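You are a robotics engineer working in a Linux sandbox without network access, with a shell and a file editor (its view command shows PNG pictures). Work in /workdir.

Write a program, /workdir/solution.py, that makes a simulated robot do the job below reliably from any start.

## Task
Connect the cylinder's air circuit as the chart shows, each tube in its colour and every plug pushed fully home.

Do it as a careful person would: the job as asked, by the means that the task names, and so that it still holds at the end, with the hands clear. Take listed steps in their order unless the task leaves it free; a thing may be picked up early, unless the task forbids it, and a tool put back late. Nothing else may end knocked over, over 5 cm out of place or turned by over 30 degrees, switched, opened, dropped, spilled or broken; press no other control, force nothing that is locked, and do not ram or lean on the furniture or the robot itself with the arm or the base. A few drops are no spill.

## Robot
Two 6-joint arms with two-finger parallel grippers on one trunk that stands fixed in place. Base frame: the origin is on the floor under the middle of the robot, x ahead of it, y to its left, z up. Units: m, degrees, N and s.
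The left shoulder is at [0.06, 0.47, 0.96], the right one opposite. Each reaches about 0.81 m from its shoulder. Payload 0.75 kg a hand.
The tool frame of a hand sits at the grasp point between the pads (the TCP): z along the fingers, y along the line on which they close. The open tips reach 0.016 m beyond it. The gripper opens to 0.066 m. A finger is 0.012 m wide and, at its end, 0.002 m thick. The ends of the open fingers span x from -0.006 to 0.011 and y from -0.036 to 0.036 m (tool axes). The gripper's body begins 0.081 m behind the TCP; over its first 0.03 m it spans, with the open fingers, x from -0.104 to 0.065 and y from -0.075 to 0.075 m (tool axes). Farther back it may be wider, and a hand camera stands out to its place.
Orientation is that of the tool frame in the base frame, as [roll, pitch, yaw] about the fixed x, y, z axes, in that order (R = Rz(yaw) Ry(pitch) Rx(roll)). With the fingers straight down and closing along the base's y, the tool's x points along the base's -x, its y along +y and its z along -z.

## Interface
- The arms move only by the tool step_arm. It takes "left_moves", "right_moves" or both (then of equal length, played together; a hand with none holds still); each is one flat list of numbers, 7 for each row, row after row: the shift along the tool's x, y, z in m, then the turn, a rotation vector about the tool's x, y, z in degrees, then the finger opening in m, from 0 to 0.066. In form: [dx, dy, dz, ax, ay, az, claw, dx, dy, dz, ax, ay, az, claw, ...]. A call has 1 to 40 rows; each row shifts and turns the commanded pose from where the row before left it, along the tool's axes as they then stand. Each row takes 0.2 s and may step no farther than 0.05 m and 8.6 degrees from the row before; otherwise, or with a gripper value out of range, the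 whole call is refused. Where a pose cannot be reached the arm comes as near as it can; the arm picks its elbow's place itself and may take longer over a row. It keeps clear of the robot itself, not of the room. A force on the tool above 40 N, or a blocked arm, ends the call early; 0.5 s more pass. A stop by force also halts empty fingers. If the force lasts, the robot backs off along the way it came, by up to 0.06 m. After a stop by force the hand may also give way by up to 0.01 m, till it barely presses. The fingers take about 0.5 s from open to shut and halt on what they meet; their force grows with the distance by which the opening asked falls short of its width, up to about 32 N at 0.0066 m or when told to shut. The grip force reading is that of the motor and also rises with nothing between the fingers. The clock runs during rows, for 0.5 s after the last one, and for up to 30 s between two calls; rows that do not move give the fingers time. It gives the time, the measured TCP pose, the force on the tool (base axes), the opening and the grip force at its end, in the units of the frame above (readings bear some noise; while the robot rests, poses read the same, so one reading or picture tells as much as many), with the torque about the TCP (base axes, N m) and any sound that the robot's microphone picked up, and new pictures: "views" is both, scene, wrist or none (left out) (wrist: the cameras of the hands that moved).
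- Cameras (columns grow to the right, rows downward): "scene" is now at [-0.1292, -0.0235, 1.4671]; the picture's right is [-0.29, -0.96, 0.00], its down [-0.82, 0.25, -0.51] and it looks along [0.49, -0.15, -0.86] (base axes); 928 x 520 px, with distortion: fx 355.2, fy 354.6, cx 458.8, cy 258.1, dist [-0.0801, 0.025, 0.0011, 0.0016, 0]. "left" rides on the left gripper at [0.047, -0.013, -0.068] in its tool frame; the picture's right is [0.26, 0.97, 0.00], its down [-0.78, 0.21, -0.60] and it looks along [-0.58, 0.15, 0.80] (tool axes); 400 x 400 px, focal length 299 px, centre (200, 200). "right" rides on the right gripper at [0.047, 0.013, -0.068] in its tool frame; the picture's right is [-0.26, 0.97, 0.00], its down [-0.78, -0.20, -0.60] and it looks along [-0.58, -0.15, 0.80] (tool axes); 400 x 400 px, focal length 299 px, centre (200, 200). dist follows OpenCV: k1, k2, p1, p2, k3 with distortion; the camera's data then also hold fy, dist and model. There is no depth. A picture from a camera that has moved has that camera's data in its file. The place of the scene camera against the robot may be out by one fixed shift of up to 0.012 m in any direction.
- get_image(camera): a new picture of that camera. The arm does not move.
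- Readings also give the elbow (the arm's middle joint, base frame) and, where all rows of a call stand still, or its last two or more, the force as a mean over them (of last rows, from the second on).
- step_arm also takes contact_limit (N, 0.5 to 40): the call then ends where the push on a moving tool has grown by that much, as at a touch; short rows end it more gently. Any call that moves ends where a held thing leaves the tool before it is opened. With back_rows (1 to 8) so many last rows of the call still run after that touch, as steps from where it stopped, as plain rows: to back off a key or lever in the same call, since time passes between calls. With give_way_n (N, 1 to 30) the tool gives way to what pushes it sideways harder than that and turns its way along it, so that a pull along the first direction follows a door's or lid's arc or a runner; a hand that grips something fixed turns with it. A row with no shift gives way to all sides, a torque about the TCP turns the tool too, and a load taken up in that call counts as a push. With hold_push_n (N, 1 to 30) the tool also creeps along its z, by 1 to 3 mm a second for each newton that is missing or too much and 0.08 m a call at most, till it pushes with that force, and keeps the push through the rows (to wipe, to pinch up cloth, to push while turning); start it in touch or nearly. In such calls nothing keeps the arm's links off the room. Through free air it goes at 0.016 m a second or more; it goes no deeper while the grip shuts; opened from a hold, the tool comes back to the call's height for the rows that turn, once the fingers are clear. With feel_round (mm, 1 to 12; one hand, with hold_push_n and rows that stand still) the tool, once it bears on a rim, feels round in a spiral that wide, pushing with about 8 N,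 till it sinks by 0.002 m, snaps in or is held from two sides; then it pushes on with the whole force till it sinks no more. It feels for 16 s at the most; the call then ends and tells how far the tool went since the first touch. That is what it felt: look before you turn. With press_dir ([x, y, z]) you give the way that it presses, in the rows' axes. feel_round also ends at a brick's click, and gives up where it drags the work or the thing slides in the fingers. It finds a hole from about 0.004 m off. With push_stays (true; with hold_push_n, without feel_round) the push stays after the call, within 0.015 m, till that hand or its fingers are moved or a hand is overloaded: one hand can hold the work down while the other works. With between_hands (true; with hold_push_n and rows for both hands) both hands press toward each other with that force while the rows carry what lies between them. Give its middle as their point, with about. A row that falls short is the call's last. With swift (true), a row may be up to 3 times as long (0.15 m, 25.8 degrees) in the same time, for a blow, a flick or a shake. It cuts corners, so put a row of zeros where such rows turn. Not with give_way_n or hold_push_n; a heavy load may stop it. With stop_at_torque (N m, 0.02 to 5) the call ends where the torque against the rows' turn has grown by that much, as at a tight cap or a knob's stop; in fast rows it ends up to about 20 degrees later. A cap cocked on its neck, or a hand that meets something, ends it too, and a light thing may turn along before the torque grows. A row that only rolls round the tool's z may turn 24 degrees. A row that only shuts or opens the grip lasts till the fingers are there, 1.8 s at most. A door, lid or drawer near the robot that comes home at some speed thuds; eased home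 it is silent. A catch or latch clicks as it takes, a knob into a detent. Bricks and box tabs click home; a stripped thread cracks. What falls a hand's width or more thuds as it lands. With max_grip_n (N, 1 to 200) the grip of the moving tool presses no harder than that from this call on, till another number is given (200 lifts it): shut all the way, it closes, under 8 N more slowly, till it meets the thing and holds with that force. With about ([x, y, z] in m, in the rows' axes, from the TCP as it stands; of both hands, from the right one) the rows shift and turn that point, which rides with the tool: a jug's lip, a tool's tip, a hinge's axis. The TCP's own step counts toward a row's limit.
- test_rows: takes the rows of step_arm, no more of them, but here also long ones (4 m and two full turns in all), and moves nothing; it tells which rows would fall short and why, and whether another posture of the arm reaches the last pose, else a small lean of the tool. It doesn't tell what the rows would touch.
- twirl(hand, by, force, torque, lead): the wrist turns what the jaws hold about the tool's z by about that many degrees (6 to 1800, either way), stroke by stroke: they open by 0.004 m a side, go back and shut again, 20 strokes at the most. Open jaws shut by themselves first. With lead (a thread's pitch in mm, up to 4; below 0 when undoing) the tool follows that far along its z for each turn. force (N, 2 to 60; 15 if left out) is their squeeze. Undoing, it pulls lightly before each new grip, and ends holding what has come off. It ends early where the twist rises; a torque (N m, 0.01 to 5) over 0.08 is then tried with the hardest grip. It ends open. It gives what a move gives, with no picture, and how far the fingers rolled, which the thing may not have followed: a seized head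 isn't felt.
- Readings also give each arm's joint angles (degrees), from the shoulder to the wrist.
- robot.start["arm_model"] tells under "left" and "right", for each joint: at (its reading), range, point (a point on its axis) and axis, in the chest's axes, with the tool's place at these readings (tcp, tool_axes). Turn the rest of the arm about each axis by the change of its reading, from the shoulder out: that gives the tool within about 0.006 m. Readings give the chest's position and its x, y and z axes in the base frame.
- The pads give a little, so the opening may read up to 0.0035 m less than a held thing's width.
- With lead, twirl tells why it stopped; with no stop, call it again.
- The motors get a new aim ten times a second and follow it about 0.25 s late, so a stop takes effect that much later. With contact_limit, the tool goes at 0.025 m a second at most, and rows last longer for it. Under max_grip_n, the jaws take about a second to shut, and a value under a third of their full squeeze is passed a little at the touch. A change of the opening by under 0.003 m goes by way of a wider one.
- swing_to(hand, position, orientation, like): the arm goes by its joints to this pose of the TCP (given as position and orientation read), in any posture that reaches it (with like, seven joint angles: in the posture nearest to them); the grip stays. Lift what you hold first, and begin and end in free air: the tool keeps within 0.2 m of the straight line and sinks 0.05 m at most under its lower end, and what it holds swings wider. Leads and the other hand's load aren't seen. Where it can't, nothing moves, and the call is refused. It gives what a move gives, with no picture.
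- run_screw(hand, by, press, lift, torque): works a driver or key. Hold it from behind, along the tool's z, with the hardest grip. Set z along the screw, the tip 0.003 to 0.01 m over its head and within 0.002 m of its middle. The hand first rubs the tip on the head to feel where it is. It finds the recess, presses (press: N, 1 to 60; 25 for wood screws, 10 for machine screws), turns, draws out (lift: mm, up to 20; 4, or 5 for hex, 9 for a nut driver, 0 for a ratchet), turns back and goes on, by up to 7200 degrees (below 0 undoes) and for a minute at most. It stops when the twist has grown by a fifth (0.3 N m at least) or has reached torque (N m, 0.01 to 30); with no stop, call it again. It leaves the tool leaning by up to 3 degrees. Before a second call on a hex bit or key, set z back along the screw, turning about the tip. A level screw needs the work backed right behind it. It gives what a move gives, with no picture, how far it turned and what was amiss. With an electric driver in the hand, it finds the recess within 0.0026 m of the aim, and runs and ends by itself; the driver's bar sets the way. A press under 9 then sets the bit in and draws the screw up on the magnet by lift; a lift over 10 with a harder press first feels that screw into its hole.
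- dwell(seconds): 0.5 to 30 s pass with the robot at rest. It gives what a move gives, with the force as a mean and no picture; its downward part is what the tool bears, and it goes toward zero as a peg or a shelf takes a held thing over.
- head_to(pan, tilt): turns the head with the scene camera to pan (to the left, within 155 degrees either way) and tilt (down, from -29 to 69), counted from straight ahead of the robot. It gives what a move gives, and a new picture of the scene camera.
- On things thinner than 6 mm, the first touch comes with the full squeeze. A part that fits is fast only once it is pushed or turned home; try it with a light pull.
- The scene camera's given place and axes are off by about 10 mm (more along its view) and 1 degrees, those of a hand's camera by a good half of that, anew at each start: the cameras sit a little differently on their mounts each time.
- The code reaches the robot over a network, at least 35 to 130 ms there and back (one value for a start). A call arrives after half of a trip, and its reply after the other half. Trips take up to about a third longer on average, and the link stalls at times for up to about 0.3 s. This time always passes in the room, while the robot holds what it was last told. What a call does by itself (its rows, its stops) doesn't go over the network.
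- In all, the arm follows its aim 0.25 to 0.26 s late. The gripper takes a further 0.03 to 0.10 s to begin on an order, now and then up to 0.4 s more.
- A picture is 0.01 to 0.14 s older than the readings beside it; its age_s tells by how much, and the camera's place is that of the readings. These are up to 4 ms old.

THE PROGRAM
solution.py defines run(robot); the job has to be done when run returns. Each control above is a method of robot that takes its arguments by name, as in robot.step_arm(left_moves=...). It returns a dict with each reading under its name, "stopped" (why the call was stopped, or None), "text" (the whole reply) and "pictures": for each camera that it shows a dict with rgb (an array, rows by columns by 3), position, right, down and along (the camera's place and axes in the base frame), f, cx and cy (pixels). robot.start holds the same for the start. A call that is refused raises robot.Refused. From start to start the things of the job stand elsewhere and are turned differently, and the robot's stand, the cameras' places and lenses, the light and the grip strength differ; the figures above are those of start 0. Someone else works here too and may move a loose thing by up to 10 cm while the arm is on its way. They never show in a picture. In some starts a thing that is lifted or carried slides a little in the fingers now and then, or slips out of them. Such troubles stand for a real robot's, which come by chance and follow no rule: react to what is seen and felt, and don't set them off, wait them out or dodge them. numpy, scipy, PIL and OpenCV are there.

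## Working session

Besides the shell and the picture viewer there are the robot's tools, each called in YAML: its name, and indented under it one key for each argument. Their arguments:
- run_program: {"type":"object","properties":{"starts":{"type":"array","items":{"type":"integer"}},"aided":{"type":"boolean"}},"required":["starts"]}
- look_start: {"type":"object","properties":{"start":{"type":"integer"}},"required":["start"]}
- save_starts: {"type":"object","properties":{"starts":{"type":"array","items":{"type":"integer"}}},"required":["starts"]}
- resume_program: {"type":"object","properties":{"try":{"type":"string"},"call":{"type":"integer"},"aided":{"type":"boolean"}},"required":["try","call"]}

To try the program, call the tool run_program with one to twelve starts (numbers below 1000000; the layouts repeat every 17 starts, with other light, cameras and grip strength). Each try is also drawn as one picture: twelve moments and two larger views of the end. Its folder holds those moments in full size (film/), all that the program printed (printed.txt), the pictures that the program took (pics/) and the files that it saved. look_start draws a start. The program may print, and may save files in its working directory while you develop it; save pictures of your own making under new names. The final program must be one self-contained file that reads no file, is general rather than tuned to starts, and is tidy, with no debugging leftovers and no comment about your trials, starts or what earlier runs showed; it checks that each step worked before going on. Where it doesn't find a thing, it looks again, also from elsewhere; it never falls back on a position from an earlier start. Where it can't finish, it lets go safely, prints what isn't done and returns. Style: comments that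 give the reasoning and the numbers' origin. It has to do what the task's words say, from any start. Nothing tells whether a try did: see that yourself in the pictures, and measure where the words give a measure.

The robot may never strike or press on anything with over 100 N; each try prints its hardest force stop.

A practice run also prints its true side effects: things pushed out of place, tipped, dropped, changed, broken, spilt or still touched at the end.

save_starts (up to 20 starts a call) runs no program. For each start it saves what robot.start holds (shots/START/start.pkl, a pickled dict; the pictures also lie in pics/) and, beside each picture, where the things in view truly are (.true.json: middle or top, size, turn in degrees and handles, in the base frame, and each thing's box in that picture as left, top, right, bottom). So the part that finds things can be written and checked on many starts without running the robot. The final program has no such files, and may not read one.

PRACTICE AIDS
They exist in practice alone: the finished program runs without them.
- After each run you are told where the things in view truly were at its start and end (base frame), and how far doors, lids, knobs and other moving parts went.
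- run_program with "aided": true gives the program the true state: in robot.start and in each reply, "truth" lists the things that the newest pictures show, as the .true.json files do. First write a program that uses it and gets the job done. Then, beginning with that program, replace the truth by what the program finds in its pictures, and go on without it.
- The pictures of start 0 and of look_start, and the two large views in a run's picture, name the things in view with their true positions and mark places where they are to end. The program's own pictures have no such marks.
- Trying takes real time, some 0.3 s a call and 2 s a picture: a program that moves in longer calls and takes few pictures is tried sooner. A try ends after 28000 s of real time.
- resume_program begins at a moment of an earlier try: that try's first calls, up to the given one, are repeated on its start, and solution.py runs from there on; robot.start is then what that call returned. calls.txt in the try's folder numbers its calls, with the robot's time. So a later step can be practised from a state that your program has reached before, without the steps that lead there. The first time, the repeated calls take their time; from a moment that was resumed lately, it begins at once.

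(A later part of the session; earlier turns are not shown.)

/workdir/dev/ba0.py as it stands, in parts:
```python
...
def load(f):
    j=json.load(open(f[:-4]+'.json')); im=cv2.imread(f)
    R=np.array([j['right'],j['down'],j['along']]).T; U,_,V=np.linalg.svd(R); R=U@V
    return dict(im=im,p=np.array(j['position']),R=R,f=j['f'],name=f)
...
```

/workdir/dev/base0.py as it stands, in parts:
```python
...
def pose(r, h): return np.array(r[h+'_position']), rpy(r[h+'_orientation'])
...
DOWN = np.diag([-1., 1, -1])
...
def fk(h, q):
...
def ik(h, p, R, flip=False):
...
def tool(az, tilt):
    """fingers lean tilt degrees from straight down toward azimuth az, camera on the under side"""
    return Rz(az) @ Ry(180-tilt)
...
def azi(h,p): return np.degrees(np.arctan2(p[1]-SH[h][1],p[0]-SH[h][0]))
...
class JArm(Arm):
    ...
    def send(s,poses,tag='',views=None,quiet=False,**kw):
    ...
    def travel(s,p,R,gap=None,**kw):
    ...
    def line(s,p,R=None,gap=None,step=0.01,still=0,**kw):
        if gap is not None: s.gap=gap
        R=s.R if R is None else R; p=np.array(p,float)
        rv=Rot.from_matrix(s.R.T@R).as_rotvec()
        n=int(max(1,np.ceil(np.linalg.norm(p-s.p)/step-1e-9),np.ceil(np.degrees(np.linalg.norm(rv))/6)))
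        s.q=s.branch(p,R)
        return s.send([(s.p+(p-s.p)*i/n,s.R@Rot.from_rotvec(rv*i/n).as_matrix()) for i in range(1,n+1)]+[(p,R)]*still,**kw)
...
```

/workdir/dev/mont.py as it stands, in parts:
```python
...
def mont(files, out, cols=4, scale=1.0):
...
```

View /tmp/m.png

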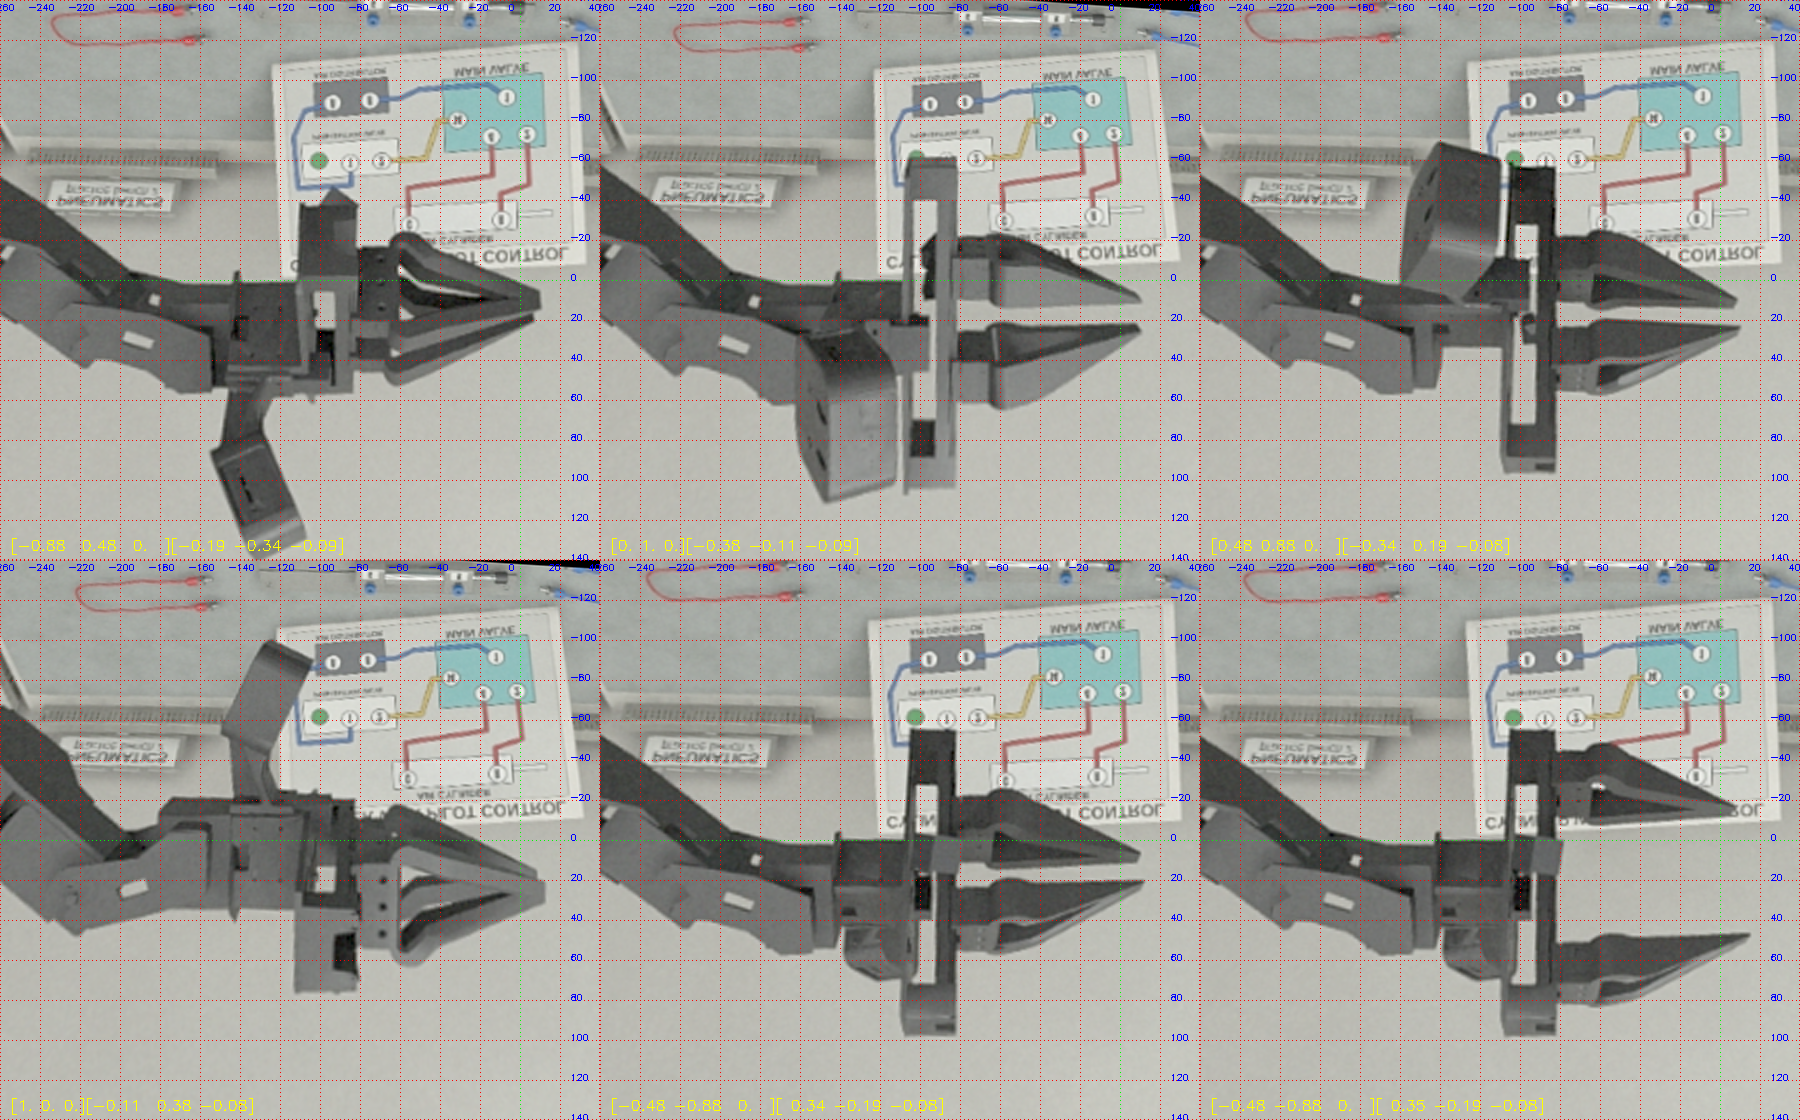

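```bash
cd /workdir; cat dev/base0.py > solution.py; cat >> solution.py <<'E'
def run(robot):
    L, R = JArm(robot,'left'), JArm(robot,'right')
    out=[]
    for A,p,daz,th in ((R,[0.48,-0.07,0.85],0,50),(L,[0.60,0.05,0.85],0,52)):
        h=A.h; p=np.array(p)
        T=tool(azi(h,p)+daz,th)
        A.travel(p+[0,0,0.1],T,gap=0.0135); A.travel(p,T)
        q0=A.q.copy(); amp=np.array([0.8,2.0,0,1.6,0,1.6,0])
        seq=list(np.arange(0,1.01,0.125))+['d']+list(np.arange(0.875,-1.01,-0.125))+['d']+list(np.arange(-0.875,0.6,0.125))+['d']
        for u in seq:
            if u=='d':
                for k in range(3):
                    r=robot.dwell(seconds=1.5); out.append((h,A.q.copy(),r)); 
            else:
                A.q=q0+amp*u; r=A.send([fk(h,A.q)[:2]],quiet=True); out.append((h,A.q.copy(),r))
        A.travel([0.3,0.4 if h=='left' else -0.4,1.05],DOWN)
    pickle.dump(out, open('log.pkl','wb'))
E
```

```text
(no output)
```

run_program:
  starts: [0,5]

```text
start 0: the program ran to its end; ended at 121 s after 98 calls; force stops 0; side effects: none; picture: runs/008_start0/film.png
truly, at the start (base frame, m): blue air tube middle [0.377, 0.332, 0.743]; blue tube plug middle [0.369, 0.221, 0.746], turned 9.0 degrees; blue tube plug middle [0.421, 0.229, 0.746], turned 9.0 degrees; blue air tube middle [0.67, -0.38, 0.743]; blue tube plug middle [0.611, -0.284, 0.746], turned 18.0 degrees; blue tube plug middle [0.66, -0.268, 0.746], turned 18.0 degrees; yellow air tube middle [0.446, -0.365, 0.743]; yellow tube plug middle [0.44, -0.253, 0.746], turned -10.0 degrees; yellow tube plug middle [0.491, -0.263, 0.746], turned -10.0 degrees; red air tube middle [0.687, 0.343, 0.743]; red tube plug middle [0.65, 0.238, 0.746], turned -6.0 degrees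; red tube plug middle [0.701, 0.232, 0.746], turned -6.0 degrees; red air tube middle [0.535, 0.359, 0.743]; red tube plug middle [0.503, 0.252, 0.746], turned -4.0 degrees; red tube plug middle [0.555, 0.249, 0.746], turned -4.0 degrees; hand wheel middle [0.46, 0.885, 0.747], turned -90.0 degrees
truly, at the end (base frame, m): blue air tube middle [0.377, 0.332, 0.743]; blue tube plug middle [0.369, 0.221, 0.746], turned 9.0 degrees; blue tube plug middle [0.421, 0.229, 0.746], turned 9.0 degrees; blue air tube middle [0.67, -0.38, 0.743]; blue tube plug middle [0.611, -0.284, 0.746], turned 18.0 degrees; blue tube plug middle [0.66, -0.268, 0.746], turned 18.0 degrees; yellow air tube middle [0.446, -0.365, 0.743]; yellow tube plug middle [0.44, -0.253, 0.746], turned -10.0 degrees; yellow tube plug middle [0.491, -0.263, 0.746], turned -10.0 degrees; red air tube middle [0.687, 0.343, 0.743]; red tube plug middle [0.65, 0.238, 0.746], turned -6.0 degrees; red tube plug middle [0.701, 0.232, 0.746], turned -6.0 degrees; red air tube middle [0.535, 0.359, 0.743]; red tube plug middle [0.503, 0.252, 0.746], turned -4.0 degrees; red tube plug middle [0.555, 0.249, 0.746], turned -4.0 degrees
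 r cmd [ 0.48 -0.07  0.95] err [-1.3  2.   7.1] dq [ 0.2 -0.5 -0.2  0.7  0.2 -0.8] F [-0.1, 1.0, 2.2] gap 0.0135  t 5.0 real 1.7 [44. 21. 97. -0. 12.  0.]
 r cmd [ 0.48 -0.07  0.85] err [1.2 2.4 7. ] dq [ 0.1 -0.4 -0.5 -0.6  0.4  0.8] F [1.5, 1.0, 1.5] gap 0.0135  t 6.4 real 0.9 [ 44.  32. 102.   0.  -3.   0.]
 r cmd [ 0.3  -0.4   1.05] err [-1.   1.7 -6.3] dq [-0.2  0.6  0.7  0.7 -0.5 -0.7] F [-0.1, 0.8, -2.4] gap 0.0135  t 59.6 real 1.4 [ 16. -21. 113.   0.  88.  16.]
 l cmd [0.6  0.05 0.95] err [ -1.4   5.3 -11.7] dq [-0.1  0.4  0.9 -1.9  0.4  1. ] F [-4.2, 2.5, 0.3] gap 0.0132  t 66.3 real 2.6 [38. 40. 66.  0. 23.  0.]
 l cmd [0.6  0.05 0.85] err [ 0.7  3.6 -6.5] dq [-0.1  0.6 -0.2 -3.7  0.5  2.8] F [0.6, -0.3, 0.8] gap 0.0132  t 67.8 real 1.1 [38. 48. 70. -0. 10.  0.]
 l cmd [0.3  0.4  1.05] err [ 2.  -2.5 -3.6] dq [ 1.1  1.  -0.2 -1.  -0.2  0.6] F [2.6, -1.4, 1.4] gap 0.0132  t 121.4 real 1.7 [ 16. -21. 113.   0.  88.  16.]

start 5: the program ran to its end; ended at 118 s after 98 calls; force stops 0; side effects: none; picture: runs/008_start5/film.png
truly, at the start (base frame, m): blue air tube middle [0.325, 0.364, 0.743]; blue tube plug middle [0.291, 0.257, 0.746], turned -4.0 degrees; blue tube plug middle [0.343, 0.254, 0.746], turned -4.0 degrees; blue air tube middle [0.504, -0.334, 0.743]; blue tube plug middle [0.504, -0.222, 0.746], turned -13.0 degrees; blue tube plug middle [0.554, -0.234, 0.746], turned -13.0 degrees; yellow air tube middle [0.337, -0.356, 0.743]; yellow tube plug middle [0.35, -0.245, 0.746], turned -20.0 degrees; yellow tube plug middle [0.398, -0.263, 0.746], turned -20.0 degrees; red air tube middle [0.615, 0.349, 0.743]; red tube plug middle [0.568, 0.247, 0.746], turned -11.0 degrees; red tube plug middle [0.619, 0.237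, 0.746], turned -11.0 degrees; red air tube middle [0.425, 0.384, 0.743]; red tube plug middle [0.417, 0.272, 0.746], turned 10.0 degrees; red tube plug middle [0.469, 0.28, 0.746], turned 10.0 degrees; circuit chart middle [0.695, -0.018, 0.873], turned -94.0 degrees
truly, at the end (base frame, m): blue air tube middle [0.325, 0.364, 0.743]; blue tube plug middle [0.291, 0.257, 0.746], turned -4.0 degrees; blue tube plug middle [0.343, 0.254, 0.746], turned -4.0 degrees; blue air tube middle [0.504, -0.334, 0.743]; blue tube plug middle [0.504, -0.222, 0.746], turned -13.0 degrees; blue tube plug middle [0.554, -0.234, 0.746], turned -13.0 degrees; yellow air tube middle [0.337, -0.356, 0.743]; yellow tube plug middle [0.35, -0.245, 0.746], turned -20.0 degrees; yellow tube plug middle [0.398, -0.263, 0.746], turned -20.0 degrees; red air tube middle [0.615, 0.349, 0.743]; red tube plug middle [0.568, 0.247, 0.746], turned -11.0 degrees; red tube plug middle [0.619, 0.237, 0.746], turned -11.0 degrees; red air tube middle [0.425, 0.384, 0.743]; red tube plug middle [0.417, 0.272, 0.746], turned 10.0 degrees; red tube plug middle [0.469, 0.28, 0.746], turned 10.0 degrees
 r cmd [ 0.48 -0.07  0.95] err [-1.6  1.3  9.4] dq [ 0.1 -0.9 -0.1  2.   0.2 -1.8] F [-0.2, 1.5, 1.6] gap 0.0134  t 5.4 real 1.8 [44. 21. 97. -0. 12.  0.]
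 r cmd [ 0.48 -0.07  0.85] err [1.7 2.2 9.3] dq [ 0.1 -0.7 -0.6  1.5  0.7 -1. ] F [0.3, 0.8, 1.9] gap 0.0134  t 7.0 real 1.0 [ 44.  32. 102.   0.  -3.   0.]
 r cmd [ 0.3  -0.4   1.05] err [-1.3  0.2 -8.3] dq [-0.7  0.7  1.   1.  -0.6 -1.4] F [1.2, 0.5, -2.2] gap 0.0134  t 59.6 real 1.4 [ 16. -21. 113.   0.  88.  16.]
 l cmd [0.6  0.05 0.95] err [-3.4 -0.1  1. ] dq [ 0.2 -0.3  0.2 -0.7  0.8  1. ] F [-4.8, 3.2, 0.0] gap 0.0139  t 64.4 real 2.1 [38. 40. 66.  0. 23.  0.]
 l cmd [0.6  0.05 0.85] err [ 0.2 -3.1  6.8] dq [ 0.2 -0.3 -0.8  0.3  0.8 -0. ] F [0.0, -0.7, 1.5] gap 0.0139  t 66.0 real 0.6 [38. 48. 70. -0. 10.  0.]
 l cmd [0.3  0.4  1.05] err [ 3.  -2.7 -3.6] dq [ 0.   1.  -0.1  0.5 -0.6 -0.7] F [4.5, -0.1, 1.5] gap 0.0139  t 117.6 real 1.7 [ 16. -21. 113.   0.  88.  16.]
```

```bash
cd /workdir; ls -l --time-style=full-iso runs/008_start*/{solution.py,log.pkl,film.png}; cat > dev/plot.py <<'E'
import numpy as np, cv2
def panel(series, title='', W=440, H=300):
    im=np.full((H,W,3),255,np.uint8)
    X=np.concatenate([np.asarray(s[0],float) for s in series]); Y=np.concatenate([np.asarray(s[1],float) for s in series])
    x0,x1,y0,y1=X.min(),X.max(),Y.min(),Y.max()
    if x1==x0: x1+=1
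    if y1==y0: y1+=1
    f=lambda x,y:(int(40+(x-x0)/(x1-x0)*(W-55)),int(H-25-(y-y0)/(y1-y0)*(H-50)))
    for t in np.linspace(0,1,5):
        x=x0+t*(x1-x0); y=y0+t*(y1-y0)
        cv2.line(im,f(x,y0),f(x,y1),(225,225,225)); cv2.line(im,f(x0,y),f(x1,y),(225,225,225))
        cv2.putText(im,'%.3g'%x,(f(x,y0)[0]-12,H-8),0,0.35,(0,0,0)); cv2.putText(im,'%.3g'%y,(1,f(x0,y)[1]+3),0,0.35,(0,0,0))
    for (x,y),c in zip(series,[(200,0,0),(0,0,220),(0,150,0),(150,0,150),(0,150,200),(100,100,100)]*9):
        P=[f(a,b) for a,b in zip(x,y)]
        for a,b in zip(P,P[1:]): cv2.line(im,a,b,c,1,cv2.LINE_AA)
        for a in P: cv2.circle(im,a,2,c,-1)
    cv2.putText(im,title,(45,14),0,0.45,(0,0,0)); return im
E
cat > /tmp/a.py <<'E'
import sys; sys.path.insert(0,'/workdir/dev')
from base0 import *; from mont import mont; from plot import panel
ims=[]
for s in (0,5):
    out=pickle.load(open(f'runs/008_start{s}/log.pkl','rb'))
    for h in ('right','left'):
        D=[(q,ik(h,*pose(r,h)),r[h+'_joint angles']) for hh,q,r in out if hh==h]
        C=np.array([d[0] for d in D]); M=np.array([d[1] for d in D]); J=np.array([d[2] for d in D])
        for j in (0,1,3,5):
            ims.append(panel([(C[:,j]-C[0,j],J[:,j]-C[0,j])]+([(C[:,j]-C[0,j],M[:,j]-C[0,j])] if j<5 else []),f's{s} {h} j{j+1}'))
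mont(ims,'/tmp/m.png',4)
E
python3 /tmp/a.py
```

```text
-rw-r--r-- 1 agent agent 1199878 1970-01-01 00:00:00.000000000 +0000 runs/008_start0/film.png
-rw-r--r-- 1 agent agent  180028 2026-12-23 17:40:51.488061162 +0000 runs/008_start0/log.pkl
-rw-r--r-- 1 agent agent    7591 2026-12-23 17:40:00.023019852 +0000 runs/008_start0/solution.py
-rw-r--r-- 1 agent agent 1246857 1970-01-01 00:00:00.000000000 +0000 runs/008_start5/film.png
-rw-r--r-- 1 agent agent  180029 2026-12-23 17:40:49.317142175 +0000 runs/008_start5/log.pkl
-rw-r--r-- 1 agent agent    7591 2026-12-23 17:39:58.143237976 +0000 runs/008_start5/solution.py
```

View /tmp/m.png

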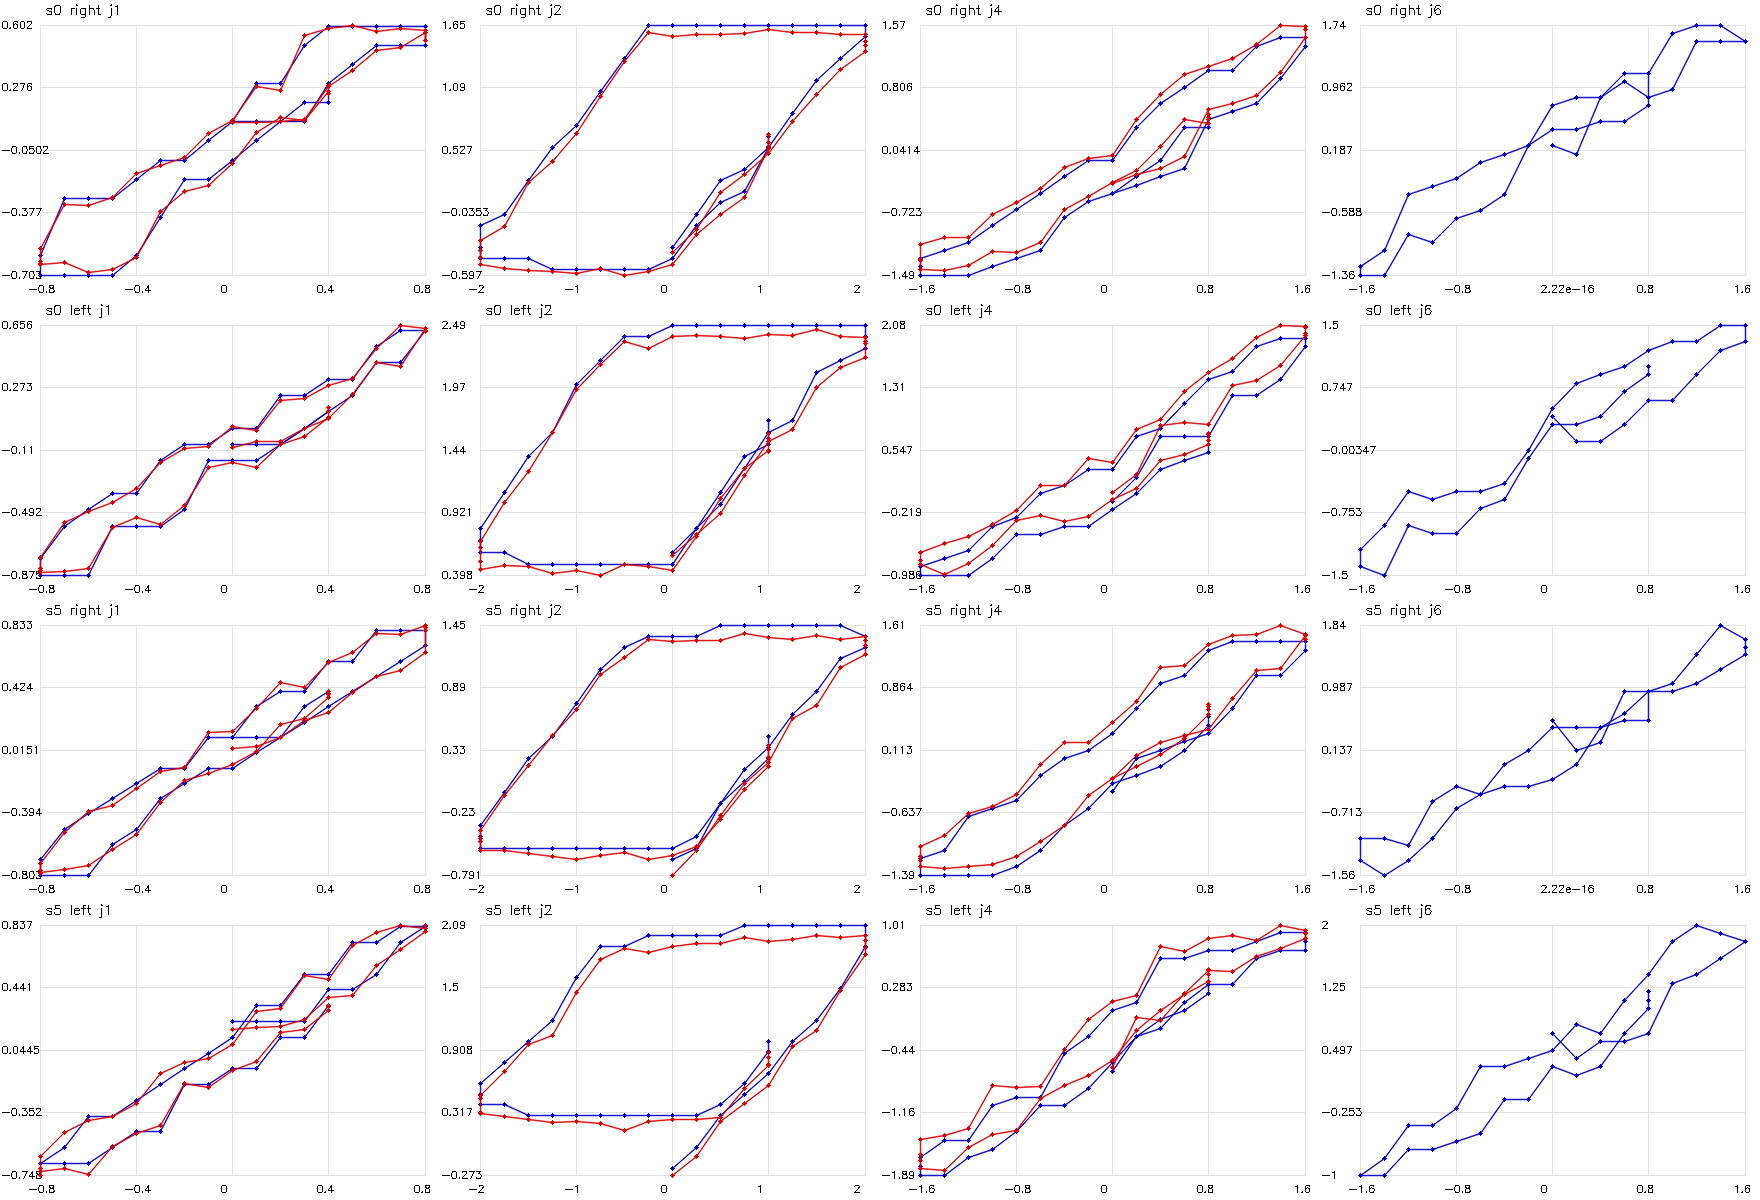

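```bash
cd /workdir; cat > /tmp/a.py <<'E'
import sys; sys.path.insert(0,'/workdir/dev')
from base0 import *; from mont import mont
import json
ims=[]
for s in range(17):
    S=pickle.load(open(f'shots/{s}/start.pkl','rb'))
    if s==0: print(S.keys()); print(S['arm_model']['left']); print({k:v for k,v in S['pictures']['left'].items() if k!='rgb'})
    o=[]
    for h in ('left','right'):
        c=S['pictures'][h]; p,R=pose(S,h); Rc=np.array([c['right'],c['down'],c['along']]).T
        o.append((((np.array(c['position'])-p)@R*1000).round(0),(R.T@Rc)[:,2].round(2),round(c['f'],1)))
        if h=='left' and s<16: ims.append(c['rgb'][...,::-1])
    print(s,S['chest_position'] if 'chest_position' in S else S['chest position'],o, (fk('left',S['left_joint angles'])[0]-S['left_position']).round(4))
mont(ims,'/tmp/m.png',4)
E
python3 /tmp/a.py
```

```text
dict_keys(['stopped', 'text', 't', 'left_position', 'left_orientation', 'left_force', 'left_moment', 'left_finger_gap', 'left_grip_force', 'left_joint angles', 'left_elbow', 'right_position', 'right_orientation', 'right_force', 'right_moment', 'right_finger_gap', 'right_grip_force', 'right_joint angles', 'right_elbow', 'chest position', 'chest axes', 'head pan, tilt', 'pictures', 'arm_model'])
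{'at': [-45.84, 4.02, 0.0, 102.16, -0.09, 75.86, -45.86], 'range': [[-175.0, 175.0], [-104.0, 70.0], [0.0, 0.0], [2.0, 178.0], [-175.0, 175.0], [-105.0, 126.0], [-175.0, 175.0]], 'point': [[0.06, 0.47, -0.0481], [0.06, 0.47, 0.0], [0.06, 0.47, 0.0], [0.1161, 0.5277, 0.2951], [0.2499, 0.6655, 0.2393], [0.3168, 0.7344, 0.2114], [0.314, 0.7318, 0.1068]], 'axis': [[0.0, 0.0, -1.0], [-0.7174, 0.6967, 0.0], [0.0, 0.0, 0.0], [-0.7174, 0.6967, 0.0], [-0.6691, -0.6889, 0.2788], [-0.7171, 0.697, 0.0015], [0.026, 0.0246, 0.9994]], 'slides': [False, False, False, False, False, False, False], 'tcp': [0.3117, 0.7295, 0.0118], 'tool_axes': [[-0.9997, 0.0003, 0.0252], [-0.0003, 0.9997, -0.0246], [-0.0252, -0.0246, -0.9994]]}
{'position': array([0.2662, 0.7189, 1.0411]), 'right': array([-0.2553,  0.9667, -0.0184]), 'down': array([0.7905, 0.2197, 0.5717]), 'along': array([ 0.5567,  0.1314, -0.8203]), 'f': 299.0, 'cx': 200.0, 'cy': 200.0, 'age_s': 0.047}
0 [-0.0, 0.0001, 0.9599] [(array([ 47., -12., -68.]), array([-0.58,  0.15,  0.8 ]), 299.0), (array([ 47.,  12., -69.]), array([-0.58, -0.15,  0.8 ]), 299.0)] [ 0.      0.     -0.0001]
1 [-0.0001, -0.0001, 0.96] [(array([ 48., -13., -68.]), array([-0.58,  0.15,  0.8 ]), 299.0), (array([ 47.,  13., -70.]), array([-0.58, -0.15,  0.8 ]), 299.0)] [ 0.0003 -0.0003 -0.0003]
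2 [0.0, 0.0, 0.96] [(array([ 48., -13., -68.]), array([-0.58,  0.15,  0.8 ]), 299.0), (array([ 50.,  13., -67.]), array([-0.58, -0.15,  0.8 ]), 299.0)] [ 0.0005 -0.0006 -0.    ]
3 [0.0, -0.0001, 0.9601] [(array([ 44., -12., -62.]), array([-0.58,  0.15,  0.8 ]), 299.0), (array([ 48.,  13., -69.]), array([-0.58, -0.15,  0.8 ]), 299.0)] [ 0.0003 -0.0001 -0.    ]
4 [0.0001, 0.0001, 0.96] [(array([ 48., -13., -68.]), array([-0.58,  0.15,  0.8 ]), 299.0), (array([ 48.,  13., -69.]), array([-0.58, -0.15,  0.8 ]), 299.0)] [ 0.0003 -0.0004 -0.0001]
5 [0.0002, -0.0001, 0.9599] [(array([ 48., -12., -68.]), array([-0.58,  0.15,  0.8 ]), 299.0), (array([ 45.,  12., -67.]), array([-0.58, -0.15,  0.8 ]), 299.0)] [ 0.0003  0.0001 -0.0003]
6 [-0.0001, -0.0, 0.96] [(array([ 48., -12., -68.]), array([-0.58,  0.15,  0.8 ]), 299.0), (array([ 47.,  12., -69.]), array([-0.58, -0.15,  0.8 ]), 299.0)] [ 0.0005 -0.0004  0.0005]
7 [0.0002, 0.0, 0.9599] [(array([ 47., -12., -68.]), array([-0.58,  0.15,  0.8 ]), 299.0), (array([ 48.,  12., -69.]), array([-0.58, -0.15,  0.8 ]), 299.0)] [ 0.0002 -0.0002 -0.0005]
8 [-0.0, -0.0002, 0.9601] [(array([ 48., -13., -68.]), array([-0.58,  0.15,  0.8 ]), 299.0), (array([ 48.,  13., -69.]), array([-0.58, -0.15,  0.8 ]), 299.0)] [ 0.0002 -0.0006 -0.0002]
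9 [-0.0001, -0.0, 0.96] [(array([ 47., -12., -68.]), array([-0.58,  0.15,  0.8 ]), 299.0), (array([ 47.,  12., -69.]), array([-0.58, -0.15,  0.8 ]), 299.0)] [ 0.0004 -0.0001 -0.0005]
10 [0.0001, -0.0001, 0.96] [(array([ 48., -13., -68.]), array([-0.58,  0.15,  0.8 ]), 299.0), (array([ 48.,  13., -69.]), array([-0.58, -0.15,  0.8 ]), 299.0)] [ 0.0004 -0.0005  0.0004]
11 [0.0, 0.0003, 0.9599] [(array([ 46., -12., -66.]), array([-0.58,  0.15,  0.8 ]), 299.0), (array([ 48.,  13., -68.]), array([-0.58, -0.15,  0.8 ]), 299.0)] [ 0.0005 -0.0003  0.0004]
12 [0.0001, -0.0001, 0.9599] [(array([ 47., -12., -68.]), array([-0.58,  0.15,  0.8 ]), 299.0), (array([ 47.,  12., -69.]), array([-0.58, -0.15,  0.8 ]), 299.0)] [ 0.0001 -0.0001 -0.0002]
13 [0.0001, -0.0002, 0.9599] [(array([ 48., -12., -68.]), array([-0.58,  0.15,  0.8 ]), 299.0), (array([ 47.,  12., -69.]), array([-0.58, -0.15,  0.8 ]), 299.0)] [ 0.0001 -0.0003 -0.0007]
14 [-0.0, -0.0, 0.9599] [(array([ 47., -13., -68.]), array([-0.58,  0.15,  0.8 ]), 299.0), (array([ 48.,  13., -69.]), array([-0.58, -0.15,  0.8 ]), 299.0)] [ 0.0006 -0.0002  0.0002]
15 [-0.0001, -0.0002, 0.9599] [(array([ 48., -13., -68.]), array([-0.58,  0.15,  0.8 ]), 299.0), (array([ 49.,  13., -68.]), array([-0.58, -0.15,  0.8 ]), 299.0)] [-0.0001 -0.0006 -0.0001]
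16 [-0.0001, 0.0, 0.96] [(array([ 47., -12., -68.]), array([-0.58,  0.15,  0.8 ]), 299.0), (array([ 47.,  12., -69.]), array([-0.58, -0.15,  0.8 ]), 299.0)] [ 0.0005 -0.      0.0005]
```

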